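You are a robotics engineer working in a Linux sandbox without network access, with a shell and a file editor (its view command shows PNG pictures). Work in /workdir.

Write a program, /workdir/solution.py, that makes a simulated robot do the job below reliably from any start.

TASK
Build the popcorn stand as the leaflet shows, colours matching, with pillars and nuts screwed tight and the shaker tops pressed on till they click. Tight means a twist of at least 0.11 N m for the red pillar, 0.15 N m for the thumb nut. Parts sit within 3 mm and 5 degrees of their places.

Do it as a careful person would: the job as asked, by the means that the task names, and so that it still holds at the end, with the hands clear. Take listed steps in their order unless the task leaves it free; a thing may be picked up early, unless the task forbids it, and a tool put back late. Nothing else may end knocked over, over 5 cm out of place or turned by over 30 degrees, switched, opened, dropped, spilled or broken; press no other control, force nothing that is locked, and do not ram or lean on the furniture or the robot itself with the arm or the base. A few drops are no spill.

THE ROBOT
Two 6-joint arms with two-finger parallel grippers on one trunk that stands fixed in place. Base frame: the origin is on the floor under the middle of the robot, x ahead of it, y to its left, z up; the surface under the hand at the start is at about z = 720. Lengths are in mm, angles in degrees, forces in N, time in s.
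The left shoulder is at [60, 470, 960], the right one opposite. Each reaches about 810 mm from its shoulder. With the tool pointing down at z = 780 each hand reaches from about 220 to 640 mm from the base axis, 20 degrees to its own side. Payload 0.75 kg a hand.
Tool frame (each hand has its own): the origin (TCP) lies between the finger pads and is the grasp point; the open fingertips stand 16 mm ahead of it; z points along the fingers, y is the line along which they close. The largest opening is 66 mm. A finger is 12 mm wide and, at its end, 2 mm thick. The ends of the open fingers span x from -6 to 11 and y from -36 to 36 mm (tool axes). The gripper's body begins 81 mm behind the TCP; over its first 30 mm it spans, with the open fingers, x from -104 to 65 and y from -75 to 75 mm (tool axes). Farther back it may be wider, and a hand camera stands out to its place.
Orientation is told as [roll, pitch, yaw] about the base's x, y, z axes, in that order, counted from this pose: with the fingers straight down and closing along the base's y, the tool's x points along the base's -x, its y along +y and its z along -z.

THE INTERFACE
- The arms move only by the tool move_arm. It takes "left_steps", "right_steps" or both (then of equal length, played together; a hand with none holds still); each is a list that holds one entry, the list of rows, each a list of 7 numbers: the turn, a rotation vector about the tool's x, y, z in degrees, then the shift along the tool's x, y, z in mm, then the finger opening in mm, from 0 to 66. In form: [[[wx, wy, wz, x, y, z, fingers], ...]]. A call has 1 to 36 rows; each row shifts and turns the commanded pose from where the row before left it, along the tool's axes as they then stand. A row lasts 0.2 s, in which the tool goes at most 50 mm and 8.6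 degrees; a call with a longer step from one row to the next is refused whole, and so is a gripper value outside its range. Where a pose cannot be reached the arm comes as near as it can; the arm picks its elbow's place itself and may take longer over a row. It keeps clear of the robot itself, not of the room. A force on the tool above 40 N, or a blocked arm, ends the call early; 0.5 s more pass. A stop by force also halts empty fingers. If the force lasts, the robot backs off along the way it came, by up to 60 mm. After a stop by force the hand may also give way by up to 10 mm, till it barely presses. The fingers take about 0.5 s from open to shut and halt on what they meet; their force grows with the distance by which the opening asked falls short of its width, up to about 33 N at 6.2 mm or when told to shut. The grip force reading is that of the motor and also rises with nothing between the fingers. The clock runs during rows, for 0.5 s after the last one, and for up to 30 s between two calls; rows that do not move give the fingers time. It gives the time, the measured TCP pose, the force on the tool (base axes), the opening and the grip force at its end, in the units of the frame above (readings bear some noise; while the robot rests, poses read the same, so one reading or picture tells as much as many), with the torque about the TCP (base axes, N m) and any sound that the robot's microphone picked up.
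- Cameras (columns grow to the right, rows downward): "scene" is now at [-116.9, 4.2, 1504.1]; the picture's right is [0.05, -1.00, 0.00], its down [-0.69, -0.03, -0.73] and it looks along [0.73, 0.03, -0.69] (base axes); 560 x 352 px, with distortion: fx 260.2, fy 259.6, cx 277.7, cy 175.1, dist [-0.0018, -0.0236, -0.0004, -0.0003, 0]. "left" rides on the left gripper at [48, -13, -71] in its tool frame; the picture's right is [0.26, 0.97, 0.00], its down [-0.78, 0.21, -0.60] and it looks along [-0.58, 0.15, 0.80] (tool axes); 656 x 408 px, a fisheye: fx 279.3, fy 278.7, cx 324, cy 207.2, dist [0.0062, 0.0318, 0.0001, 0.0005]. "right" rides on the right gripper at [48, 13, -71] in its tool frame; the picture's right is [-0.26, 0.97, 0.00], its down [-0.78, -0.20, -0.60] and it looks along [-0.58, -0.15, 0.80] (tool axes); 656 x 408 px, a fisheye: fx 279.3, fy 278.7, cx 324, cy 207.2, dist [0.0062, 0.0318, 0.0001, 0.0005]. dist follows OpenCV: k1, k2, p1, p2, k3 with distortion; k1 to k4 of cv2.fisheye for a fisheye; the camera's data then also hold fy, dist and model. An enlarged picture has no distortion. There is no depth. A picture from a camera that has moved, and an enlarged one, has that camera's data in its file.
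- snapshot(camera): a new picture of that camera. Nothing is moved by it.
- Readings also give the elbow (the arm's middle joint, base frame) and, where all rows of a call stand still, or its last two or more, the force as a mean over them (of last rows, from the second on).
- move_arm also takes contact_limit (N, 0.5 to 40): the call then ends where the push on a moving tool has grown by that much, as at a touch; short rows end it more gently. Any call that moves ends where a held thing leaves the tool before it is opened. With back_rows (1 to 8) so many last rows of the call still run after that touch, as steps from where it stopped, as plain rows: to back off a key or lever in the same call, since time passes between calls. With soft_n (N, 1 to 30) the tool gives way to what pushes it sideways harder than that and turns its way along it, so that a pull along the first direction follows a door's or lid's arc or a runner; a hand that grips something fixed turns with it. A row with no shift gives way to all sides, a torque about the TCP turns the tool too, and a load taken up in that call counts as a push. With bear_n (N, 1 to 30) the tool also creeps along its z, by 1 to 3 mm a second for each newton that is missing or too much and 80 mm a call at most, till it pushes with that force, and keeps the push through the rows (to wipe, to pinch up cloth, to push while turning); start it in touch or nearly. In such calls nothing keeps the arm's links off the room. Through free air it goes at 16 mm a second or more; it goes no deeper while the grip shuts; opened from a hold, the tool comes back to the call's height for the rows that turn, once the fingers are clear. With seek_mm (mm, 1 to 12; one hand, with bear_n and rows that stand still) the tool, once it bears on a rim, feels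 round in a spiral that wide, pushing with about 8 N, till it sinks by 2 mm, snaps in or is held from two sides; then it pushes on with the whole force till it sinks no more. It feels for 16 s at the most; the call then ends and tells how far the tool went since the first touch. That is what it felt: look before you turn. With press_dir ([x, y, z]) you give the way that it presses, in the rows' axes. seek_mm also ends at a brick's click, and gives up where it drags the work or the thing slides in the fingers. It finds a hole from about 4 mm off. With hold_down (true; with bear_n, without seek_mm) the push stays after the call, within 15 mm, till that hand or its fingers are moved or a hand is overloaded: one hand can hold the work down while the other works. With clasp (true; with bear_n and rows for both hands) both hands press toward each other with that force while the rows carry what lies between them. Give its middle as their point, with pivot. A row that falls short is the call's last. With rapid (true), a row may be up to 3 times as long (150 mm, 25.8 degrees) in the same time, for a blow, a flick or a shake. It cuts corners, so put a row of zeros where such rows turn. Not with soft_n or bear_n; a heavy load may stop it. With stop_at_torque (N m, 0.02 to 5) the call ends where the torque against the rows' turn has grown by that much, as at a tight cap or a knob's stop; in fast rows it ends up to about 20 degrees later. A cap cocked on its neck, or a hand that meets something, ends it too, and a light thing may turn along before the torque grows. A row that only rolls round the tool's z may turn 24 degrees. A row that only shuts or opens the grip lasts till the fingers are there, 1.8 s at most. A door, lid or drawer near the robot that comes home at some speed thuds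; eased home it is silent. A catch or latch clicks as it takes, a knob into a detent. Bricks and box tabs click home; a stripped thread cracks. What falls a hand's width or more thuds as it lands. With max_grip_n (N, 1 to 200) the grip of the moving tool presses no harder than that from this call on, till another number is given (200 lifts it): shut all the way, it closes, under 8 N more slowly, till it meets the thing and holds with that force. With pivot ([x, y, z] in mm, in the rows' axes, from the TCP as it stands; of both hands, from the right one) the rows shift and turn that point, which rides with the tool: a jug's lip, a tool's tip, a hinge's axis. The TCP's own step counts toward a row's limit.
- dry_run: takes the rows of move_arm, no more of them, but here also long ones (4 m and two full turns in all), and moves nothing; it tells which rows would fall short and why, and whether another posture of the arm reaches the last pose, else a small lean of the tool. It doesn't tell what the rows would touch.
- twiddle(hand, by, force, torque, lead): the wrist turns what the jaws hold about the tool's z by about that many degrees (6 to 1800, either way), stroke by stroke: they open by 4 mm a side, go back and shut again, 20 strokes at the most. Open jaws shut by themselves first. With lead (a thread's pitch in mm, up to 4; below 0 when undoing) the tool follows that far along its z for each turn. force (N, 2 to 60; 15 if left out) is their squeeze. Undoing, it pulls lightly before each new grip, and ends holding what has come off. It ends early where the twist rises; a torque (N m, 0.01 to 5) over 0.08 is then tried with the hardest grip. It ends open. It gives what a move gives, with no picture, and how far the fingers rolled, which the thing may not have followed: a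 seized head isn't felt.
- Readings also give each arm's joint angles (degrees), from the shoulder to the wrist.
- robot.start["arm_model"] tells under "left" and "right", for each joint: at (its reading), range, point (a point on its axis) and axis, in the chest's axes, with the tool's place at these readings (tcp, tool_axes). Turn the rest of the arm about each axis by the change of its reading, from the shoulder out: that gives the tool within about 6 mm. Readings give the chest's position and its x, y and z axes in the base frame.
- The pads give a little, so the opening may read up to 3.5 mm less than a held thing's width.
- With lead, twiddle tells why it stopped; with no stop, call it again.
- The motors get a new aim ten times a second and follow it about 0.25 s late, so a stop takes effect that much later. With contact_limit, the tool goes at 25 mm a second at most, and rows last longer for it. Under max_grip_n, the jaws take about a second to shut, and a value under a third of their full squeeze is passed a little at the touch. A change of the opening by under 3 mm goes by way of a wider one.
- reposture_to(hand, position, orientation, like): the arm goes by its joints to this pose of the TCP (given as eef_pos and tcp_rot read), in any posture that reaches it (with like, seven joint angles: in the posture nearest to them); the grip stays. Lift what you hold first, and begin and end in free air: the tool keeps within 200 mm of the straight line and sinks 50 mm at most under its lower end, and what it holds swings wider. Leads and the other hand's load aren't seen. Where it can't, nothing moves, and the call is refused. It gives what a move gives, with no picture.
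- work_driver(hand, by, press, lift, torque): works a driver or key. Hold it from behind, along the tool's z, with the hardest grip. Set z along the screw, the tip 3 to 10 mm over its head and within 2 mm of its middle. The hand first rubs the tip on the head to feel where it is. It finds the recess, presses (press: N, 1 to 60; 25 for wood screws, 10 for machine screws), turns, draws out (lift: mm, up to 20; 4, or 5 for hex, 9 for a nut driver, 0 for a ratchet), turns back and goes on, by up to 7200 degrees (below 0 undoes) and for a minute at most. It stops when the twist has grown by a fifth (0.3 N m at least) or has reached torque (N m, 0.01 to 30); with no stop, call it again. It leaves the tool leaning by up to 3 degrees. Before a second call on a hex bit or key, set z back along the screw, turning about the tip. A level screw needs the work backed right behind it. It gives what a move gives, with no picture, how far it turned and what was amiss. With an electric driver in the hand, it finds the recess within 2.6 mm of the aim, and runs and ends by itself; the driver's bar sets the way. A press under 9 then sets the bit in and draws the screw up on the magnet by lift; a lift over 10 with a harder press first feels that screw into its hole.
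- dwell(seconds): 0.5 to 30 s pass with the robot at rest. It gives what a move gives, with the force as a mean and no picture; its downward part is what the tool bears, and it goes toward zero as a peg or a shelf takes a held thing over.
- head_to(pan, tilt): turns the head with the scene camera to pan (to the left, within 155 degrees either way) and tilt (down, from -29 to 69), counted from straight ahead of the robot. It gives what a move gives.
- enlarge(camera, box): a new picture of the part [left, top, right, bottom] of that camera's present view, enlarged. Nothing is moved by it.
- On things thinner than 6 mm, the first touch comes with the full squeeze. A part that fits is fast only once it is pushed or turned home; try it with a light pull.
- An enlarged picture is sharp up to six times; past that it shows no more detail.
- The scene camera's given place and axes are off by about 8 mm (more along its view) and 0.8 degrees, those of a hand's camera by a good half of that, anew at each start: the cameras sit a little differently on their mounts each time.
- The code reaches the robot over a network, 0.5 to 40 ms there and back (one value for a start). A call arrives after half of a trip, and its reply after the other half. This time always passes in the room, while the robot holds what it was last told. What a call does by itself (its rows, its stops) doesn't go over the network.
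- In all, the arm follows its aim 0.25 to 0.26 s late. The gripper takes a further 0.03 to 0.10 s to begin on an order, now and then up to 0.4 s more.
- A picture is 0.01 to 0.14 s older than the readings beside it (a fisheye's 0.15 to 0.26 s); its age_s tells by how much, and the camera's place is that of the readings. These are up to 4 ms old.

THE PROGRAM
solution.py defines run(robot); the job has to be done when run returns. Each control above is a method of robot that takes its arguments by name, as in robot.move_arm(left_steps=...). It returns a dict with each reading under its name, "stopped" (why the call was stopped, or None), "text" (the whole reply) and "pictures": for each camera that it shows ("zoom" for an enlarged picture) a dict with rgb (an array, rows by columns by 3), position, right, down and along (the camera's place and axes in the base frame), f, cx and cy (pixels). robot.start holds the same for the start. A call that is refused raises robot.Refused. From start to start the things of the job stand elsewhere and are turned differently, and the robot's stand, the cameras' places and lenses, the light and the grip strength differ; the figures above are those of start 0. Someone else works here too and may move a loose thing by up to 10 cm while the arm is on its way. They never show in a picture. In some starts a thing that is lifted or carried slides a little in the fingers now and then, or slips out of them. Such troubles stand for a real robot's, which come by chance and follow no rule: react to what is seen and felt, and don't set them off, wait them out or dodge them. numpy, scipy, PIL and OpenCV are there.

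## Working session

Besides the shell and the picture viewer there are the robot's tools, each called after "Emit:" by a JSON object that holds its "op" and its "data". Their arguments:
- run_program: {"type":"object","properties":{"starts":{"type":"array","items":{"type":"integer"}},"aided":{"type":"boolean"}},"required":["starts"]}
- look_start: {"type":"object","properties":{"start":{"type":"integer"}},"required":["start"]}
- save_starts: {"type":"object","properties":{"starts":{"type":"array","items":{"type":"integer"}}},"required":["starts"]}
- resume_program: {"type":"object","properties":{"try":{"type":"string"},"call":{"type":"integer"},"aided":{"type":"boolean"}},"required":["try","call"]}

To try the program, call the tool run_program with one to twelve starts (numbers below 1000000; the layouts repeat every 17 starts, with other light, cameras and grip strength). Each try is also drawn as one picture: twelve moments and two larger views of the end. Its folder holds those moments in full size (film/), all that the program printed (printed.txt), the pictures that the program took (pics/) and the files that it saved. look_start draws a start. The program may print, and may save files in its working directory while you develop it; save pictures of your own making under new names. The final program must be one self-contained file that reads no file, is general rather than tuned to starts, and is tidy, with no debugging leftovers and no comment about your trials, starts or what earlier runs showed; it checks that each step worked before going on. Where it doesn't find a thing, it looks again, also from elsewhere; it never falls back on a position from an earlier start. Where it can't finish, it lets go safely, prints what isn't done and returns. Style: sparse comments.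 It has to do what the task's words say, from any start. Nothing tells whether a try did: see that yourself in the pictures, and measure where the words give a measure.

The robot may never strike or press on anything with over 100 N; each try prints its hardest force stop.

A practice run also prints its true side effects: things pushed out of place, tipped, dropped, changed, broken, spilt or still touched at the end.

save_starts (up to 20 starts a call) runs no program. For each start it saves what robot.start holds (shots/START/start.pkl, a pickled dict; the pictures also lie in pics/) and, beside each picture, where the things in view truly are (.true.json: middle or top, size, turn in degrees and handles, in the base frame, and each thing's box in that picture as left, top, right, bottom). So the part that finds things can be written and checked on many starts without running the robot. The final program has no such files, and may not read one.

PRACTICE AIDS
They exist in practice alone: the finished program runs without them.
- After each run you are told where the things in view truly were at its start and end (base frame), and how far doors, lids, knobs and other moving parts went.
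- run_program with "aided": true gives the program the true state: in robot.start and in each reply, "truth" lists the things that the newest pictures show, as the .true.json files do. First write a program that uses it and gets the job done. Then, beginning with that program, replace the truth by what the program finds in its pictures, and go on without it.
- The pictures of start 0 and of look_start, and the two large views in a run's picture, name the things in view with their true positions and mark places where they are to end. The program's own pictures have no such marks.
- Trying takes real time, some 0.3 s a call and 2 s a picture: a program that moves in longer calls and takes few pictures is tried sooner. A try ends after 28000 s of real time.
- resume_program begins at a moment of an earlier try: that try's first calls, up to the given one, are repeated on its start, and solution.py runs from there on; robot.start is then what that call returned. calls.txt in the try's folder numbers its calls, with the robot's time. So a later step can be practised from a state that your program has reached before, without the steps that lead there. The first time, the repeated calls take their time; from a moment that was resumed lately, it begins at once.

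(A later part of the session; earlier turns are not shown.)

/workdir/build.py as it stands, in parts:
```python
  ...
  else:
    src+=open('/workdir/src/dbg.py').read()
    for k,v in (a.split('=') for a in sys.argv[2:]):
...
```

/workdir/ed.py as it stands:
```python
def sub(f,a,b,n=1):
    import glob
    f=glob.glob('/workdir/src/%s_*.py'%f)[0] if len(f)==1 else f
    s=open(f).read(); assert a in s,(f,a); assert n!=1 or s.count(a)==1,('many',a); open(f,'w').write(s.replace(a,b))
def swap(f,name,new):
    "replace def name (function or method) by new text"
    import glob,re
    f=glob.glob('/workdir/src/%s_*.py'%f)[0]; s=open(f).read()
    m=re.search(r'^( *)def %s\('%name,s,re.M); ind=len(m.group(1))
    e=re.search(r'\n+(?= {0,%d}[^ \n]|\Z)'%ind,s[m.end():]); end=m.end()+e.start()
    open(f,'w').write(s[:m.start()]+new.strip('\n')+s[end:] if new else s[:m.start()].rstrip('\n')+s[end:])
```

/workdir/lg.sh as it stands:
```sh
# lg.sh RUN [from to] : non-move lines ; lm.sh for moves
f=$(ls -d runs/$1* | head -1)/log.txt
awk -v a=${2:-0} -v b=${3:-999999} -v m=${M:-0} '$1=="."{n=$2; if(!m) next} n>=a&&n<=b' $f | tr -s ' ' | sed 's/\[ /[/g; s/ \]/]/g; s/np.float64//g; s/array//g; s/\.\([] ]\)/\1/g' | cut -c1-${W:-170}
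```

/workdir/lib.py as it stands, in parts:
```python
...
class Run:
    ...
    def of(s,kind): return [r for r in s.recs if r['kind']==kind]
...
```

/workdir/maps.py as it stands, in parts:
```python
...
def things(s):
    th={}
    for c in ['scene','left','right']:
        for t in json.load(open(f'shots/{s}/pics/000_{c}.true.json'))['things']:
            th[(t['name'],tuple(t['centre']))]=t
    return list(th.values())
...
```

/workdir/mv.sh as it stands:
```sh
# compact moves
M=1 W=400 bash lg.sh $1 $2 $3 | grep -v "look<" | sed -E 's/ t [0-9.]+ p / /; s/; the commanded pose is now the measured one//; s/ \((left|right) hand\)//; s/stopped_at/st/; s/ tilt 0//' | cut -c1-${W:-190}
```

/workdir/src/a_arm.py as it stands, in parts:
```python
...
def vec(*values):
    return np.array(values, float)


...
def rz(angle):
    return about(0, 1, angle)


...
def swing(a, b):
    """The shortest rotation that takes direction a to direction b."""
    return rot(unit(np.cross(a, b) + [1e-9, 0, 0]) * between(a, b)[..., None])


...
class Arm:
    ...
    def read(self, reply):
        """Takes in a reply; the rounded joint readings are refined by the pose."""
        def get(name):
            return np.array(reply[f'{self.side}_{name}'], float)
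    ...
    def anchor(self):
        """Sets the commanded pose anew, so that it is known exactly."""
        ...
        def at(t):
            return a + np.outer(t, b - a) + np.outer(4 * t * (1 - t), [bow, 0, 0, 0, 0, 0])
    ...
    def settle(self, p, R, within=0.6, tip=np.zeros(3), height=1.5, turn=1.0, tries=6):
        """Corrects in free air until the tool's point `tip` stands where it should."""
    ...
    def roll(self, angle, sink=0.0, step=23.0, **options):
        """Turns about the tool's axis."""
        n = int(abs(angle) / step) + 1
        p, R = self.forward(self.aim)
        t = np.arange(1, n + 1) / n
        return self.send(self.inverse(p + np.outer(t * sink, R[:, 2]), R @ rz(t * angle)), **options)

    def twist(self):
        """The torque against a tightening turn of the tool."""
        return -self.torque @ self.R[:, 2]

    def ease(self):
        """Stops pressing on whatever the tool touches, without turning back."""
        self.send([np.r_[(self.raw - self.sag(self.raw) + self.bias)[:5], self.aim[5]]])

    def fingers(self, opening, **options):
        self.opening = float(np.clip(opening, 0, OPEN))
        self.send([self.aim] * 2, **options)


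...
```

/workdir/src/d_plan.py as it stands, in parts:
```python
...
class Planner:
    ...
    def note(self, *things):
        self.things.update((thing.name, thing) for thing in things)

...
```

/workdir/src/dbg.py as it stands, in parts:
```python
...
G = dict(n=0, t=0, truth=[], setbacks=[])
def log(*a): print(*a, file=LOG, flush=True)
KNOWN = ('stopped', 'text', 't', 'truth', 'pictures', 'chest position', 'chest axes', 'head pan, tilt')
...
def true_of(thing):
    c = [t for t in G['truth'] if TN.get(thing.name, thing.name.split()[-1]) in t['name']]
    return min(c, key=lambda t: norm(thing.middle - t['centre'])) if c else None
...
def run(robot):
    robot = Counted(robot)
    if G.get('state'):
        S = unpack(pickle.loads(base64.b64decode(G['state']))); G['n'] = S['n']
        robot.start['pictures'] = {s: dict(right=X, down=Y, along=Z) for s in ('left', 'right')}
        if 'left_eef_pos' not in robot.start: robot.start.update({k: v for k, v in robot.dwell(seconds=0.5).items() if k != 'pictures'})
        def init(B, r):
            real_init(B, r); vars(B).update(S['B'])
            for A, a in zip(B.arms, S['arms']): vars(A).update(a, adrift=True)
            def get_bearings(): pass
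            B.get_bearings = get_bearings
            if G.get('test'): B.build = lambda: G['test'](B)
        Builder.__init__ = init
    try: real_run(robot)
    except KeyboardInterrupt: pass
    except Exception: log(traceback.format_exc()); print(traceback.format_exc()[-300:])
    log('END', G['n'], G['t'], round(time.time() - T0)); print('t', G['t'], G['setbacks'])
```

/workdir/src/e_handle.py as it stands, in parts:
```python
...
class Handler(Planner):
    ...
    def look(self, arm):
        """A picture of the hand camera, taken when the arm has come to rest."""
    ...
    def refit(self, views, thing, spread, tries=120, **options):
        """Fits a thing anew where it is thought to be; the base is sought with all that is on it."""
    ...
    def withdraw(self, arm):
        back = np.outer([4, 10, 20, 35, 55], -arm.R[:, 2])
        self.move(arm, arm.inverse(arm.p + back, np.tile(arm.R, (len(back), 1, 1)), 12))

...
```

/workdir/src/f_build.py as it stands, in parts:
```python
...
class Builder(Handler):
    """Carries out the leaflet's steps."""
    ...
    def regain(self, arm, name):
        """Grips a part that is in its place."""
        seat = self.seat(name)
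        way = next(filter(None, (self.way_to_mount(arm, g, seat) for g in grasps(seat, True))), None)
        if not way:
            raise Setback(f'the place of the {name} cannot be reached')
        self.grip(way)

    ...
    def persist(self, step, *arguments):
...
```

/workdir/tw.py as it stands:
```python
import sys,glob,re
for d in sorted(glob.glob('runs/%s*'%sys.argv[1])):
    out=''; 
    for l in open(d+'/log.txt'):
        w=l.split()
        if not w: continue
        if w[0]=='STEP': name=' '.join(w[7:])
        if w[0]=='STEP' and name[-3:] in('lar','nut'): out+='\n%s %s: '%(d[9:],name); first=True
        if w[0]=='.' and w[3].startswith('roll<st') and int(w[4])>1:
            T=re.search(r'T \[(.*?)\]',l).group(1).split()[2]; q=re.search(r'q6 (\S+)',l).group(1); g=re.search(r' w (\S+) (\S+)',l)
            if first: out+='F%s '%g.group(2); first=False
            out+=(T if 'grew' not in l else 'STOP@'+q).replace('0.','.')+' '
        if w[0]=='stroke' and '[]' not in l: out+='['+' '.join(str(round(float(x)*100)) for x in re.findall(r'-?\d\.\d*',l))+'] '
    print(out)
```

```bash
cd /workdir; python - <<'E'
from lib import *
R=Run('036_start51'); r=R.of('view')[-1]
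for t in r['truth']:
    if 'nut' in t['name'] or 'pillar' in t['name'] or 'blue shaker top' in t['name']: print(t)
E
python tw.py 036 | cut -c1-170; bash mv.sh 036_start7 535 582
```

```text
{'name': 'red pillar', 'centre': [334.0, 88.0, 771.0], 'size': [25.0, 25.0, 62.0], 'yaw': -89.0, 'tilt': 0, 'foot_top_z': [740.0, 802.0]}
{'name': 'thumb nut', 'centre': [329.0, -150.0, 802.0], 'size': [25.0, 25.0, 20.0], 'yaw': 178.0, 'tilt': 0, 'foot_top_z': [792.0, 812.0]}
{'name': 'red pillar', 'centre': [329.0, -150.0, 771.0], 'size': [25.0, 25.0, 62.0], 'yaw': 148.0, 'tilt': 0, 'foot_top_z': [740.0, 802.0]}
{'name': 'thumb nut', 'centre': [334.0, 88.0, 802.0], 'size': [25.0, 25.0, 20.0], 'yaw': 166.0, 'tilt': 0, 'foot_top_z': [792.0, 812.0]}
{'name': 'blue shaker top', 'centre': [258.0, 37.0, 796.0], 'size': [38.0, 38.0, 16.0], 'yaw': -65.0, 'tilt': 0, 'foot_top_z': [788.0, 804.0]}

start51 left pillar: F29.1 .05 .05 .03 -.01 .07 STOP@-48 [23 34] 
start51 right pillar: F29.3 .09 .04 . -.02 -.04 STOP@-36 [12 18 19 20 32 33] 
start51 left nut: F28.6 . .03 .02 .08 . .1 .04 .05 STOP@-119 [24 21 22 26 26] 
start51 right nut: F29.3 .02 .03 -.01 .06 .05 .05 .06 .14 STOP@-106 [16 33 30] 


start54 left pillar: F33.5 .04 .03 .03 .02 . STOP@18 [25 30] 
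start54 right pillar: F33.1 .05 .04 .07 .04 -.03 STOP@-36 [20 25 19 18 30 36] 
start54 left nut: F33.7 .02 .06 .04 .1 .04 . .01 .01 STOP@-99 [24 32 37] 
start54 right nut: 

start55 left pillar: F27.9 .04 .08 -.01 .07 .04 STOP@-39 [23 28] 
start55 right pillar: F27.9 .1 -.04 .05 .06 .01 STOP@-40 [18 16 30 35] 
start55 left nut: F27.5 .03 .04 .05 -.04 .04 .03 .03 .08 STOP@-121 [22 21 25 39] 
start55 right nut: F27.9 -.03 -.01 .08 .05 .11 .14 -.04 STOP@125 [17 12 25 33 19 33] STOP@-132 [] 

start56 left pillar: F29.2 .03 .09 .06 .03 .05 .02 STOP@-102 [22 19 26 23] 
start56 right pillar: F28.8 .12 .02 -.05 .09 .09 STOP@-43 [26 15 16 33 27] 
start56 left nut: F29.4 .04 .01 -.01 .01 -.01 .05 .03 .01 STOP@-121 [16 25 20 27 26] 
start56 right nut: 
start56 right nut: 
start56 right nut: 
start56 right nut: 
start56 right nut: 
start56 right nut: 

start57 left pillar: F31.3 .07 .08 .06 .05 .07 STOP@-47 [19 30 31] 
start57 right pillar: F31.0 .02 .04 -.01 -.02 .07 STOP@-29 [19 31 33] 
start57 left nut: F31.0 .06 .03 .03 -.02 .05 .05 .04 .09 STOP@-127 [24 24 30 28] 
start57 right nut: 

start59 left pillar: F33.0 -.03 -.04 -.01 .1 .02 STOP@-36 [22 26] 
start59 right pillar: F33.0 .1 .07 .08 .06 .01 STOP@-26 [13 30 30] 
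start59 left nut: F32.8 .01 .05 .01 .01 .06 .07 .08 -.02 STOP@-116 [13 16 23 22 22 36] STOP@-131 [] 
start59 right nut: F33.0 .08 .03 .07 .05 -.06 .1 . .07 STOP@-101 [26 29] 

start60 left pillar: F33.3 .04 .12 .11 .01 .01 STOP@-37 [21 18 42 33] 
start60 right pillar: F33.1 .08 -.02 .06 . .07 STOP@-44 [13 15 21 32] 
start60 left nut: F32.6 .04 .08 .1 .07 .08 .06 .06 .1 STOP@-112 [27 37] 
start60 right nut: F32.8 .11 .03 .11 .02 -.01 .09 .01 .03 STOP@-124 [16 15 14 13 18 20] STOP@-129 [] 

start62 left pillar: F27.3 .07 . .03 .03 .01 STOP@-45 [22 20 33 22] 
start62 right pillar: F26.9 .01 . .07 . .01 STOP@-43 [29 32] 
start62 left nut: F26.7 .01 .02 .07 .08 .05 .01 .04 .09 STOP@-117 [21 21 26 22 25 32] 
start62 right nut: 
start62 right nut: 
start62 right nut: 
start62 right nut: 
start62 right nut: 

start63 left pillar: F21.1 .08 .04 .08 .03 . STOP@-23 [25 21 19 19 24 25] 
start63 right pillar: F21.1 -.01 .09 .03 .1 .04 STOP@-37 [26 17 24 28] 
start63 left nut: F20.9 .09 -.01 .07 .06 . . .07 .06 STOP@-104 [13 23 33 31] 
start63 right nut: F21.0 .05 .02 . -.01 -.04 .02 .01 .07 STOP@-99 [25 20 23 22 24 24] STOP@-129 [] 


start7 left pillar: F21.1 .03 -.03 .07 .02 .03 STOP@-30 [20 14 12 13 15 17] STOP@-113 [] 
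start7 right pillar: F21.0 -.01 -.01 . .01 .04 STOP@-39 [20 21 19 9 26 23] 
start7 left nut: F20.8 .04 .01 .05 .03 -.04 .02 .04 .06 STOP@-97 [14 14 4 20 20 15] .1 -.03 
start7 left nut: F16.3 .02 
start7 left nut: F21.1 STOP@-133 [18 8 13 20 2 22] .06 .03 
start7 left nut: F21.1 STOP@-126 [17 10 10 12 20 15] STOP@-130 [] 
start7 right nut: F21.0 -.05 .02 .07 .09 .04 .02 .04 .05 .04 
start7 right nut: 
start7 right nut: 
 fit 536 screw left nut 0.97 d [0.3 0.3 0] r [-0 0.2 0] ERR [-2.4 0.2 0.5]
  537 l fingers<screw 2 [334.3 89.9 814] z [-0 0.1] q6 -135 F [1.4 -2.9 0.8] T [-0.02 -0.01 0] w 23.6 20.7 
  538 l roll<st 20 [333.1 90.3 813.8] z [-0.1 0.3] q6 134 F [3.3 -4.8 0.4] T [0.22 0.13 0.06] w 23.6 21.7 
  539 l ease<screw 1 [333.2 90.2 813.8] z [-0.1 0.3] q6 134 F [2.4 -4 0.8] T [0.22 0.08 0.07] w 23.6 21.1 
  540 l fingers<screw 2 [333.2 90.2 814] z [-0.1 0.3] q6 135 F [2.3 -2.4 -2.4] T [-0.02 -0.04 0] w 35.7 0.0 
  541 l roll<screw 12 [333.6 90.3 814.6] z [-0.1 0.3] q6 -135 F [2 -0.6 -2.5] T [-0.08 0.01 0.04] w 35.7 0.1 
 fit 544 screw left nut 0.97 d [-0.4 0.7 0.1] r [-0 0.2 0] ERR [-2.8 1 0.8]
  545 l settle<screw 1 [332.9 91 814.1] z [-0.1 0.3] q6 -135 F [2.7 -4.8 -1.7] T [0.06 -0.03 -0.01] w 35.7 0.2 
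  546 l fingers<screw 2 [332.8 91.1 814.2] z [-0.2 0.3] q6 -135 F [1 -2 0.7] T [-0.12 -0.11 -0.04] w 23.6 20.7 
  547 l roll<st 20 [330.8 90.3 814.2] z [-0.5 0.3] q6 -97 F [-2.1 1.9 0.3] T [-0.04 -0.06 -0.13] w 23.9 20.6 stopped in row 4: the torque grew by the amount asked {'stopped in row 4 (left ha
  548 l roll<stroke 1 [330.8 90.1 814.2] z [-0.5 0.2] q6 -95 F [-1.8 1 -0.2] T [-0.15 -0.18 0.14] w 23.9 21.6 
  549 l roll<stroke 1 [330.3 89.9 814] z [-0.5 0.2] q6 -91 F [1 -1.2 5.3] T [0.06 0.15 0.14] w 23.9 20.6 
  550 l roll<stroke 1 [329 89.4 814.1] z [-0.7 0.2] q6 -86 F [-2.6 3.1 1.1] T [-0.08 -0.14 0.04] w 23.2 20.6 
  551 l roll<stroke 1 [328.5 89.3 814.1] z [-0.7 0.3] q6 -83 F [-1.5 -1.4 3.4] T [0.01 0.04 0.2] w 23.2 20.8 
  552 l roll<stroke 1 [327.9 89.1 814.1] z [-0.7 0.3] q6 -79 F [-3.6 2.2 3.6] T [-0.09 -0.03 0.2] w 22.8 20.6 
  553 l roll<stroke 1 [328 89.2 814.1] z [-0.7 0.4] q6 -75 F [-1.9 1.6 3.7] T [-0.12 -0.03 0.15] w 22.4 20.9 
 stroke [0.14 0.14 0.04 0.2 0.2 0.15]
  554 l ease<screw 1 [327.8 89.3 814.2] z [-0.7 0.3] q6 -74 F [0.7 -1.1 -6.3] T [0.21 0.01 0.06] w 22.4 21.3 
  555 l fingers<screw 2 [328 88.6 815.4] z [-0.8 0.1] q6 -74 F [0.6 -1.1 -4.3] T [0.14 0.02 -0.01] w 36.5 0.1 
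  556 l roll<screw 3 [329.8 87.1 817.4] z [-0.3 -0.3] q6 -135 F [3.3 -3.5 -3.4] T [0.1 0.11 0.06] w 36.5 0.0 
 fit 559 screw left nut 0.95 d [4.4 5.1 0] r [-0 0.2 -0] ERR [-2.8 1.2 0.5]
  560 l settle<screw 1 [335.4 90.1 816.7] z [0.3 -0.5] q6 -136 F [5.3 -6.1 -2.3] T [0.11 0.15 0.04] w 36.5 0.1 
  561 l settle<screw 1 [334.7 92.6 816.5] z [-0 0.1] q6 -136 F [-3.4 4 -1.6] T [-0.14 -0.12 0.01] w 36.5 0.2 
  562 l settle<screw 1 [335.5 91.6 816.9] z [0.1 -0.2] q6 -136 F [-0.5 0.8 0] T [0.17 0.06 -0.05] w 36.5 0.0 
  563 l settle<screw 1 [335.3 91.4 816.9] z [0.1 -0.2] q6 -136 F [-0.5 0.2 -0.8] T [-0.12 -0.17 0] w 36.5 0.0 
  564 l settle<screw 1 [335.3 91.5 816.9] z [0.1 -0.2] q6 -136 F [1.6 -3.1 0.7] T [0.1 0.02 0.01] w 36.5 0.1 
  565 l settle<screw 1 [333.6 90.9 816.7] z [-0.4 -0.4] q6 -136 F [0.5 0.8 -0.8] T [-0.13 -0.12 0.01] w 36.5 0.1 
  566 l fingers<screw 2 [333.5 91.3 816.8] z [-0.4 -0.3] q6 -136 F [-2.5 2.2 0] T [-0.24 -0.14 0.06] w 23.9 20.9 
  567 l roll<st 7 [333.5 92.5 816.7] z [-0.6 -0.2] q6 -112 F [-2.7 3.4 0.8] T [-0.21 -0.13 0.1] w 23.6 21.1 
  568 l roll<st 18 [330.6 94 817.4] z [-1.1 0.2] q6 -15 F [-0.5 2.3 -0.1] T [-0.15 -0.18 -0.03] w 0.0 16.4 stopped in row 9: the held thing left the tool {'stopped in row 9 (left hand)': 'th
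  569 l ease<screw 1 [330.9 93.5 818.2] z [-1.1 0.2] q6 -15 F [2.2 -3.3 -2.6] T [0.14 0.08 0.03] w 0.0 16.5 
  570 l fingers<screw 2 [329.7 92.6 818.9] z [-1.1 0.2] q6 -15 F [-0.7 0.7 -3.4] T [-0.11 -0.12 -0.04] w 36.1 0.1 
  571 l roll<screw 6 [323.2 81.7 819.7] z [-0.7 -1.3] q6 -133 F [3.1 -10.9 -0.8] T [0.15 0.05 -0.17] w 35.7 0.0 
 fit 574 screw left nut 0.27 d [1 0.4 -0.1] r [-0 0 -0] ERR [-26.8 -10.9 0.4]
  575 l fingers<screw 2 [323.1 82 819.8] z [-0.6 -1.3] q6 -134 F [2.6 -10.2 -1.6] T [0.1 0.11 -0.06] w 36.1 0.3 
  576 l withdraw<screw 6 [324.1 81.6 880.2] z [-0.2 -1.8] q6 -134 F [0.7 -1.1 -4] T [-0.16 -0.06 -0.01] w 36.1 0.1 
 fit 578 sight base 0.12 d [-10.4 -4.2 0.5] r [-0 0.1 -1.4] ERR [-33.6 -16.2 0] yaw -0.0
SETBACK 578 the stand is no longer where it was
  579 l ease<recover 1 [324.3 81.5 880.9] z [-0.1 -1.9] q6 -134 F [2 -2.4 -2.5] T [-0.16 -0.12 -0.02] w 36.1 0.0 
  580 l fingers<recover 2 [324.2 81.7 881.1] z [-0.2 -1.8] q6 -134 F [1.6 -2.2 -2.6] T [-0.11 -0.09 0.02] w 47.9 0.0 
  581 l withdraw<recover 6 [323.8 82.6 939.5] z [0.3 -2.4] q6 -134 F [0.7 -1.1 -4.2] T [-0.18 -0.05 0.04] w 47.9 0.0 
STEP 581 t 971.4 real 2188 mount left nut
```

```bash
cd /workdir; bash mv.sh 036_start7 800 830; grep -h "spot.* base " runs/03[456]*/log.txt | awk '{print $4}' | sort -n | tr '\n' ' '
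```

```text
  800 r settle<screw 1 [338.7 -140.3 815.6] z [-0.1 -0.3] q6 -135 F [1.7 2.9 -1.2] T [0.07 0.05 -0.06] w 35.7 0.1 
  801 r settle<screw 1 [338.5 -141.2 814.6] z [-0 -0.3] q6 -135 F [3.4 4.2 -1.3] T [-0.13 0.16 -0.05] w 35.7 0.2 
  802 r fingers<screw 2 [338.2 -140.6 814.4] z [0.1 -0.3] q6 -135 F [2.3 4.5 -0.4] T [-0.15 0.18 -0.05] w 23.6 21.4 
  803 r roll<st 20 [337.5 -141.1 814.1] z [0.1 -0.3] q6 134 F [1 3.3 0.4] T [-0.14 0.03 0.04] w 23.6 21.2 
  804 r ease<screw 1 [337.3 -141.1 814] z [0.1 -0.3] q6 135 F [3 3.8 -2.9] T [-0.07 -0.05 0.07] w 23.6 21.1 
  805 r fingers<screw 2 [337.3 -141 814.1] z [0.1 -0.3] q6 135 F [1.2 2 -1.8] T [0.01 -0.1 0.07] w 35.7 0.1 
  806 r roll<screw 12 [337.8 -141.3 814.6] z [0.1 -0.4] q6 -134 F [3 3 -2.9] T [-0.04 0.02 0.01] w 35.7 0.0 
 fit 808 screw right nut 0.63 d [-0.1 -0.4 -0.4] r [-0 0 -0] ERR [-3.2 -1.8 -0.3]
  809 r fingers<screw 2 [337.8 -141.1 814.9] z [0.2 -0.3] q6 -135 F [1.6 4 -0.7] T [-0.25 0.03 -0.01] w 23.6 21.2 
  810 r roll<st 20 [336.6 -140.5 815.2] z [-0.1 -0.2] q6 134 F [1.3 1.9 0.3] T [-0.11 -0.07 0.05] w 23.6 21.0 
  811 r ease<screw 1 [336.4 -140.4 815.2] z [-0.1 -0.2] q6 134 F [0.3 0 -1.4] T [0.23 -0.21 0.06] w 23.6 20.9 
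  812 r fingers<screw 2 [336.4 -140.3 815.4] z [-0.1 -0.2] q6 135 F [1 1 -3.8] T [0.07 -0.12 0.09] w 35.7 0.0 
  813 r roll<screw 12 [337.1 -140.4 815.9] z [0.1 -0.2] q6 -134 F [3.5 3.6 -0.9] T [-0.19 0.09 0.02] w 35.7 0.1 
 fit 816 screw right nut 0.67 d [0.1 -2 -0.3] r [0 0 0] ERR [-2.8 -1.4 0.2]
  817 r settle<screw 1 [336.9 -142.8 815] z [-0.1 -0.2] q6 -135 F [2.8 5.7 -0.7] T [-0.19 0.09 0.06] w 35.7 0.1 
  818 r fingers<screw 2 [336.4 -142.5 814.9] z [-0.2 -0.1] q6 -135 F [0.3 1.6 -0.5] T [0.05 -0.11 0.02] w 23.6 21.1 
  819 r roll<st 20 [341.7 -152.1 814.3] z [-0.6 -0.7] q6 -47 F [0 0.9 0] T [-0.11 -0.03 0.04] w 0.0 16.0 stopped in row 8: the held thing left the tool {'stopped in row 8 (right hand)': 'the
  820 r ease<screw 1 [342.6 -151.9 814.4] z [-0.4 -0.6] q6 -47 F [0.7 0.1 -3.6] T [-0.13 0.16 -0.05] w 0.0 16.6 
  821 r fingers<screw 2 [344.1 -150.7 815.7] z [-0.1 -0.4] q6 -47 F [0.3 0.2 -3.8] T [0.01 -0.08 0.06] w 36.1 0.0 
  822 r roll<screw 4 [350.3 -150.3 817.5] z [0.6 0.3] q6 -134 F [6.2 4.4 -2.3] T [-0.12 0.09 -0.03] w 36.1 0.0 
 fit 825 screw right nut 0.28 d [3.1 7.8 0.1] r [-0 -0 -0] ERR [17.4 -7.5 0.6]
  826 r fingers<screw 2 [350 -150 818] z [0.6 0.5] q6 -135 F [4.5 3.6 -1.5] T [-0.12 0 0.01] w 36.1 0.1 
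  827 r withdraw<screw 6 [350.1 -144.9 879.1] z [1.6 1.8] q6 -135 F [0.9 1.2 -5.3] T [0.11 -0.17 0.08] w 36.1 0.0 
 fit 829 sight base 0.81 d [-15.1 5.9 -1.1] r [-0.5 -0 -2.4] ERR [-1.9 -1.8 -1.6] yaw 0.0
 fit 829 sight rack 0.84 d [-0.2 -0.1 -0.1] r [-0.1 0 0.1] ERR [-2.5 -2 -0.7] yaw 0.1
 fit 829 on_seat right nut 0.53 d [-0.1 0.5 -0.5] r [0.2 1 -0] ERR [-2.8 -0.6 0.1]
 fit 829 on_seat right nut 0.39 d [-2.7 2.3 3.9] r [1.2 2.1 -0] ERR [-5.4 1.1 9.5]
 on seat right nut 0.53 [-0.1 0.54 -0.49] 1.0
SETBACK 829 the right nut is not home and fast
  830 r ease<recover 1 [350.5 -144.5 880] z [1.7 2] q6 -135 F [1.7 2.7 -1.6] T [-0.19 0.06 0.04] w 36.1 0.2 
base base base base base base base base base base base base base base base base base base base base base base base base base base base base base base base base base base base base base base base base base base base base 0.16 0.21 0.23 0.33 0.34 0.40 0.44 0.47 0.49 0.51 0.52 0.54 0.55 0.55 0.56 0.58 0.58 0.59 0.59 0.63 0.68 0.71 0.71 0.76 0.76 0.77 0.78 0.79 0.80 0.80 0.81 0.82 0.83 0.83 0.83 0.84 0.84 0.84 0.84 0.84 0.84 0.84 0.85 0.85 0.85 0.85 0.85 0.86 0.86 0.86 0.86 0.86 0.87 0.87 0.87 0.88 0.88 0.88 0.88 0.88 0.88 0.89 0.89 0.89 0.89 0.89 0.89 0.90 0.90 0.91 0.91 0.91 0.91 0.91 0.92 0.92 0.92 0.92 0.92 0.92 0.92 0.93 0.93 0.93 0.93 0.93 0.94 0.94 0.95 0.95 0.95 0.95 0.95 0.96 0.97 
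```

```bash
cd /workdir; cp -r src src_bak_036
python - <<'E'
from ed import *
sub('src/dbg.py',"""        Builder.__init__ = init
""","""        Builder.__init__ = init
    elif G.get('test'): Builder.build = G['test']
""")
E
cat > tq.py <<'E'
def test(B):
    B.persist(B.get_bearings); B.persist(B.place_base)
    def stroke(arm, wanted, stiff):
        s = not arm.roll(max(135 - arm.q[5], 10), 0.75, 14, stop_at_torque=0.1)
        return s, s
    B.stroke = stroke
    for n in ('left pillar', 'right pillar', 'rack', 'left nut'): B.persist(B.mount, n)
    A, name = B.left, 'left nut'
    def yaw():
        B.robot.snapshot(camera='left'); t = true_of(B.things[name]); b = true_of(B.things['rack'])
        return t and b and t['yaw'] - b['yaw']
    def centre(dz, q6=-135):
        A.ease(); A.fingers(36)
        if A.adrift: A.anchor()
        seat = B.things[name]; R = swing(A.R[:, 2], -Z) @ A.R @ rz(q6 - A.q[5]); A.roll(q6 - A.q[5])
        part, score = B.refit([B.look(A)], seat.at(vec(*A.p[:2], seat.p[2])), (3, 3, 1, 0.5, 0.5, 0))
        y = true_of(part)['yaw'] - true_of(B.things['rack'])['yaw']
        A.settle(vec(*part.p[:2], seat.p[2] + 22 + dz), R, 0.8, height=0.7, turn=5)
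        return y
    B.regain(A, name); A.held = None; B.note(B.seat(name))
    def series(dz, step, n):
        y = centre(dz); A.fingers(0); o = []
        for i in range(n):
            A.roll(step); o.append('%.2f/%s' % (A.twist(), yaw()))
        log('EXP series', dz, step, 'yaw', y, *o, 'w', A.width)
    def trial(dz, th, turn, step):
        y = centre(dz); A.fingers(0); p = A.p; q = A.q[5]
        A.roll(turn, 0, step, stop_at_torque=th)
        log('EXP trial dz', dz, 'th', th, 'step', step, 'yaw0', y, 'rolled %.0f' % (A.q[5] - q), (A.stopped or '')[:28], 'T %.2f' % A.twist(), 'yaw1', yaw(), (A.p - p).round(1), A.width)
    for th in (0.04, 0.08, 0.12): trial(0, th, -12, 3)
    trial(0, 0.1, 60, 6)
    series(0, 3, 7); series(0, -3, 4); trial(0, 0.1, 40, 6); series(-3.5, 3, 7)
    for dz in (0, -3.5):
        for step in (4, 20):
            for th in (0.13, 0.16, 0.19, 0.22, 0.26): trial(dz, th, 19, step)
    for th in (0.04, 0.08, 0.12, 0.16): trial(0, th, -12, 3)
    trial(0, 0.1, 60, 6)
    for tq in (0.15, 0.2, 0.3):
        centre(0, -60)
        r = B.robot.twiddle(hand='left', by=30, force=40, torque=tq, lead=1); A.read(r); A.aim = A.raw.copy(); A.adrift = True; A.opening = 36.0
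        log('EXP twiddle', tq, {k: v for k, v in r.items() if k not in KNOWN and not k.startswith(('left_', 'right_'))}, r['stopped'], yaw())
        A.anchor()
    B.withdraw(A)
E
python build.py dev test=tq.py most=4
```

```text
2088 lines
```

Emit:
{"op": "run_program", "data": {"starts": [7,63,59], "aided": true}}

```text
start 7: the program ran to its end; ended at 262 s after 181 calls; force stops 0; side effects: none; picture: runs/037_start7/film.png
truly, at the start (base frame, mm): popcorn stand base middle [537.0, 1.0, 736.0], turned -81.0 degrees; tub rack middle [558.0, 295.0, 749.0], turned -90.0 degrees; popcorn sign middle [658.0, 295.0, 775.0], turned -90.0 degrees; blue striped popcorn tub middle [786.0, -392.0, 763.0], turned 174.0 degrees; salt shaker middle [564.0, -495.0, 739.0], turned -178.0 degrees; yellow striped popcorn tub middle [611.0, -344.0, 772.0], turned -150.0 degrees; cheese shaker middle [420.0, -526.0, 753.0], turned -94.0 degrees; red striped popcorn tub middle [448.0, -248.0, 772.0], turned -129.0 degrees; chilli shaker middle [581.0, -187.0, 762.0], turned -128.0 degrees; red pillar middle [439.0, 468.0, 751.0], turned -133.0 degrees; thumb nut middle [376.0, 90.0, 730.0], turned 2.0 degrees; red pillar middle [478.0, 350.0, 760.0], turned -96.0 degrees; thumb nut middle [391.0, 402.0, 730.0], turned -136.0 degrees; blue shaker top middle [347.0, -428.0, 728.0], turned -11.0 degrees; yellow shaker top middle [349.0, -214.0, 728.0], turned 94.0 degrees; red shaker top middle [323.0, -362.0, 728.0], turned 173.0 degrees
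truly, at the end (base frame, mm): popcorn stand base middle [324.0, -35.0, 736.0], turned -90.0 degrees; tub rack middle [558.0, 295.0, 749.0], turned -90.0 degrees; popcorn sign middle [658.0, 295.0, 775.0], turned -90.0 degrees; blue striped popcorn tub middle [786.0, -392.0, 763.0], turned 174.0 degrees; salt shaker middle [564.0, -495.0, 739.0], turned -178.0 degrees; yellow striped popcorn tub middle [611.0, -344.0, 772.0], turned -150.0 degrees; cheese shaker middle [420.0, -526.0, 753.0], turned -94.0 degrees; red striped popcorn tub middle [458.0, -315.0, 772.0], turned -134.0 degrees; chilli shaker middle [581.0, -187.0, 762.0], turned -128.0 degrees; red pillar middle [439.0, 468.0, 751.0], turned -133.0 degrees; thumb nut middle [284.0, -275.0, 730.0], turned 133.0 degrees; red pillar middle [478.0, 350.0, 760.0], turned -96.0 degrees; thumb nut middle [391.0, 402.0, 730.0], turned -136.0 degrees; blue shaker top middle [347.0, -428.0, 728.0], turned -11.0 degrees; yellow shaker top middle [448.0, -362.0, 737.0], turned 65.0 degrees; red shaker top middle [323.0, -362.0, 728.0], turned 173.0 degrees
^^^^^^^^^^^^^^^^^^^^^^^^^^^^^^
  File "solution.py", line 1979, in rec
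    def rec(kind, **k): pickle.dump(pack(dict(k, kind=kind, n=G['n'])), REC); REC.flush()
                        ~~~~~~~~~~~^^^^^^^^^^^^^^^^^^^^^^^^^^^^^^^^^^^^^^^^^
AttributeError: Can't get local object 'test.<locals>.stroke'

t 262.0 []

start 63: the program ran to its end; ended at 221 s after 131 calls; force stops 0; side effects: none; picture: runs/037_start63/film.png
truly, at the start (base frame, mm): popcorn stand base middle [445.0, -16.0, 736.0], turned 94.0 degrees; tub rack middle [558.0, 295.0, 749.0], turned -90.0 degrees; popcorn sign middle [658.0, 295.0, 775.0], turned -90.0 degrees; blue striped popcorn tub middle [777.0, -424.0, 763.0], turned -16.0 degrees; salt shaker middle [310.0, -255.0, 753.0], turned -116.0 degrees; yellow striped popcorn tub middle [582.0, -223.0, 772.0], turned -117.0 degrees; cheese shaker middle [605.0, -351.0, 762.0], turned 120.0 degrees; red striped popcorn tub middle [741.0, -245.0, 745.0], turned -73.0 degrees; chilli shaker middle [480.0, -235.0, 762.0], turned 17.0 degrees; red pillar middle [479.0, 480.0, 751.0], turned -58.0 degrees; thumb nut middle [364.0, 230.0, 730.0], turned 168.0 degrees; red pillar middle [398.0, 464.0, 751.0], turned -27.0 degrees; thumb nut middle [457.0, 280.0, 739.0], turned 32.0 degrees; blue shaker top middle [396.0, -195.0, 733.0], turned 75.0 degrees; yellow shaker top middle [626.0, -110.0, 728.0], turned -12.0 degrees; red shaker top middle [297.0, -353.0, 728.0], turned -35.0 degrees
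truly, at the end (base frame, mm): popcorn stand base middle [321.0, -34.0, 736.0], turned -89.0 degrees; tub rack middle [558.0, 295.0, 749.0], turned -90.0 degrees; popcorn sign middle [658.0, 295.0, 775.0], turned -90.0 degrees; blue striped popcorn tub middle [777.0, -424.0, 763.0], turned -16.0 degrees; salt shaker middle [310.0, -255.0, 753.0], turned -116.0 degrees; yellow striped popcorn tub middle [582.0, -223.0, 772.0], turned -117.0 degrees; cheese shaker middle [605.0, -351.0, 762.0], turned 120.0 degrees; red striped popcorn tub middle [741.0, -245.0, 745.0], turned -73.0 degrees; chilli shaker middle [480.0, -235.0, 762.0], turned 17.0 degrees; red pillar middle [479.0, 480.0, 751.0], turned -58.0 degrees; thumb nut middle [364.0, 230.0, 730.0], turned 168.0 degrees; red pillar middle [398.0, 464.0, 751.0], turned -27.0 degrees; thumb nut middle [457.0, 280.0, 739.0], turned 32.0 degrees; blue shaker top middle [448.0, -364.0, 737.0], turned 24.0 degrees; yellow shaker top middle [626.0, -110.0, 728.0], turned -12.0 degrees; red shaker top middle [297.0, -353.0, 728.0], turned -35.0 degrees
^^^^^^^^^^^^^^^^^^^^^^^^^^^^^^
  File "solution.py", line 1979, in rec
    def rec(kind, **k): pickle.dump(pack(dict(k, kind=kind, n=G['n'])), REC); REC.flush()
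                        ~~~~~~~~~~~^^^^^^^^^^^^^^^^^^^^^^^^^^^^^^^^^^^^^^^^^
AttributeError: Can't get local object 'test.<locals>.stroke'

t 220.5 []

start 59: the program ran to its end; ended at 279 s after 187 calls; force stops 0; side effects: none; picture: runs/037_start59/film.png
truly, at the start (base frame, mm): popcorn stand base middle [538.0, 1.0, 736.0], turned -90.0 degrees; tub rack middle [589.0, 304.0, 749.0], turned -92.0 degrees; popcorn sign middle [690.0, 301.0, 775.0], turned -92.0 degrees; blue striped popcorn tub middle [332.0, -351.0, 763.0], turned -106.0 degrees; salt shaker middle [671.0, -478.0, 753.0], turned -131.0 degrees; yellow striped popcorn tub middle [595.0, -339.0, 772.0], turned 16.0 degrees; cheese shaker middle [483.0, -231.0, 762.0], turned 42.0 degrees; red striped popcorn tub middle [446.0, -419.0, 772.0], turned -105.0 degrees; chilli shaker middle [327.0, 39.0, 753.0], turned 22.0 degrees; red pillar middle [456.0, 421.0, 760.0], turned -119.0 degrees; thumb nut middle [376.0, 249.0, 730.0], turned 2.0 degrees; red pillar middle [363.0, 379.0, 751.0], turned -36.0 degrees; thumb nut middle [371.0, -59.0, 730.0], turned -167.0 degrees; yellow shaker top middle [598.0, -203.0, 737.0], turned 37.0 degrees; red shaker top middle [297.0, -98.0, 728.0], turned -35.0 degrees; grey parts board middle [581.0, 305.0, 733.0], turned -92.0 degrees
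truly, at the end (base frame, mm): popcorn stand base middle [324.0, -36.0, 736.0], turned -89.0 degrees; tub rack middle [589.0, 304.0, 749.0], turned -92.0 degrees; popcorn sign middle [690.0, 301.0, 775.0], turned -92.0 degrees; blue striped popcorn tub middle [332.0, -351.0, 763.0], turned -106.0 degrees; salt shaker middle [671.0, -478.0, 753.0], turned -131.0 degrees; yellow striped popcorn tub middle [595.0, -339.0, 772.0], turned 16.0 degrees; cheese shaker middle [483.0, -231.0, 762.0], turned 42.0 degrees; red striped popcorn tub middle [446.0, -419.0, 772.0], turned -105.0 degrees; chilli shaker middle [459.0, -322.0, 762.0], turned -28.0 degrees; red pillar middle [456.0, 421.0, 760.0], turned -119.0 degrees; thumb nut middle [376.0, 249.0, 730.0], turned 2.0 degrees; red pillar middle [363.0, 379.0, 751.0], turned -36.0 degrees; thumb nut middle [399.0, -262.0, 730.0], turned 173.0 degrees; yellow shaker top middle [598.0, -203.0, 737.0], turned 37.0 degrees; red shaker top middle [333.0, -190.0, 728.0], turned -32.0 degrees; green parts board middle [562.0, -295.0, 724.0], turned -92.0 degrees
^^^^^^^^^^^^^^^^^^^^^^^^^^^^^^
  File "solution.py", line 1979, in rec
    def rec(kind, **k): pickle.dump(pack(dict(k, kind=kind, n=G['n'])), REC); REC.flush()
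                        ~~~~~~~~~~~^^^^^^^^^^^^^^^^^^^^^^^^^^^^^^^^^^^^^^^^^
AttributeError: Can't get local object 'test.<locals>.stroke'

t 278.9 ['86 the red top is no longer where it was']
```

```bash
cd /workdir; sed -i 's/    def stroke(arm, wanted, stiff):/    def stroke(_, arm, wanted, stiff):/; s/    B.stroke = stroke/    Builder.stroke = stroke/' tq.py; python build.py dev test=tq.py most=4
```

```text
2088 lines
```

Emit:
{"op": "run_program", "data": {"starts": [7,63], "aided": true}}

```text
start 7: the program ran to its end; ended at 1064 s after 992 calls; force stops 0; side effects: none; picture: runs/038_start7/film.png
truly, at the start (base frame, mm): popcorn stand base middle [537.0, 1.0, 736.0], turned -81.0 degrees; tub rack middle [558.0, 295.0, 749.0], turned -90.0 degrees; popcorn sign middle [658.0, 295.0, 775.0], turned -90.0 degrees; blue striped popcorn tub middle [786.0, -392.0, 763.0], turned 174.0 degrees; salt shaker middle [564.0, -495.0, 739.0], turned -178.0 degrees; yellow striped popcorn tub middle [611.0, -344.0, 772.0], turned -150.0 degrees; cheese shaker middle [420.0, -526.0, 753.0], turned -94.0 degrees; red striped popcorn tub middle [448.0, -248.0, 772.0], turned -129.0 degrees; chilli shaker middle [581.0, -187.0, 762.0], turned -128.0 degrees; red pillar middle [439.0, 468.0, 751.0], turned -133.0 degrees; thumb nut middle [376.0, 90.0, 730.0], turned 2.0 degrees; red pillar middle [478.0, 350.0, 760.0], turned -96.0 degrees; thumb nut middle [391.0, 402.0, 730.0], turned -136.0 degrees; blue shaker top middle [347.0, -428.0, 728.0], turned -11.0 degrees; yellow shaker top middle [349.0, -214.0, 728.0], turned 94.0 degrees; red shaker top middle [323.0, -362.0, 728.0], turned 173.0 degrees
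truly, at the end (base frame, mm): popcorn stand base middle [326.0, -27.0, 736.0], turned -92.0 degrees; tub rack middle [355.0, -29.0, 788.0], turned -92.0 degrees; popcorn sign middle [658.0, 295.0, 775.0], turned -90.0 degrees; blue striped popcorn tub middle [786.0, -392.0, 763.0], turned 174.0 degrees; salt shaker middle [564.0, -495.0, 739.0], turned -178.0 degrees; yellow striped popcorn tub middle [611.0, -344.0, 772.0], turned -150.0 degrees; cheese shaker middle [420.0, -526.0, 753.0], turned -94.0 degrees; red striped popcorn tub middle [448.0, -248.0, 772.0], turned -129.0 degrees; chilli shaker middle [581.0, -187.0, 762.0], turned -128.0 degrees; red pillar middle [351.0, 91.0, 771.0], turned -69.0 degrees; thumb nut middle [284.0, -275.0, 730.0], turned 132.0 degrees; red pillar middle [344.0, -146.0, 771.0], turned 159.0 degrees; thumb nut middle [351.0, 91.0, 802.0], turned -84.0 degrees; blue shaker top middle [347.0, -428.0, 728.0], turned -11.0 degrees; yellow shaker top middle [450.0, -363.0, 737.0], turned 64.0 degrees; red shaker top middle [323.0, -362.0, 728.0], turned 173.0 degrees
t 1064.3 []

start 63: the program ran to its end; ended at 1062 s after 948 calls; force stops 0; side effects: none; picture: runs/038_start63/film.png
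truly, at the start (base frame, mm): popcorn stand base middle [445.0, -16.0, 736.0], turned 94.0 degrees; tub rack middle [558.0, 295.0, 749.0], turned -90.0 degrees; popcorn sign middle [658.0, 295.0, 775.0], turned -90.0 degrees; blue striped popcorn tub middle [777.0, -424.0, 763.0], turned -16.0 degrees; salt shaker middle [310.0, -255.0, 753.0], turned -116.0 degrees; yellow striped popcorn tub middle [582.0, -223.0, 772.0], turned -117.0 degrees; cheese shaker middle [605.0, -351.0, 762.0], turned 120.0 degrees; red striped popcorn tub middle [741.0, -245.0, 745.0], turned -73.0 degrees; chilli shaker middle [480.0, -235.0, 762.0], turned 17.0 degrees; red pillar middle [479.0, 480.0, 751.0], turned -58.0 degrees; thumb nut middle [364.0, 230.0, 730.0], turned 168.0 degrees; red pillar middle [398.0, 464.0, 751.0], turned -27.0 degrees; thumb nut middle [457.0, 280.0, 739.0], turned 32.0 degrees; blue shaker top middle [396.0, -195.0, 733.0], turned 75.0 degrees; yellow shaker top middle [626.0, -110.0, 728.0], turned -12.0 degrees; red shaker top middle [297.0, -353.0, 728.0], turned -35.0 degrees
truly, at the end (base frame, mm): popcorn stand base middle [298.0, 0.0, 736.0], turned -82.0 degrees; tub rack middle [327.0, 4.0, 788.0], turned -82.0 degrees; popcorn sign middle [658.0, 295.0, 775.0], turned -90.0 degrees; blue striped popcorn tub middle [777.0, -424.0, 763.0], turned -16.0 degrees; salt shaker middle [310.0, -255.0, 753.0], turned -116.0 degrees; yellow striped popcorn tub middle [582.0, -223.0, 772.0], turned -117.0 degrees; cheese shaker middle [605.0, -351.0, 762.0], turned 120.0 degrees; red striped popcorn tub middle [741.0, -245.0, 745.0], turned -73.0 degrees; chilli shaker middle [480.0, -235.0, 762.0], turned 17.0 degrees; red pillar middle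 [302.0, 121.0, 771.0], turned 9.0 degrees; thumb nut middle [364.0, 230.0, 730.0], turned 168.0 degrees; red pillar middle [336.0, -115.0, 771.0], turned 173.0 degrees; thumb nut middle [302.0, 121.0, 802.0], turned 99.0 degrees; blue shaker top middle [445.0, -365.0, 737.0], turned 26.0 degrees; yellow shaker top middle [626.0, -110.0, 728.0], turned -12.0 degrees; red shaker top middle [297.0, -353.0, 728.0], turned -35.0 degrees
t 1061.9 []
```

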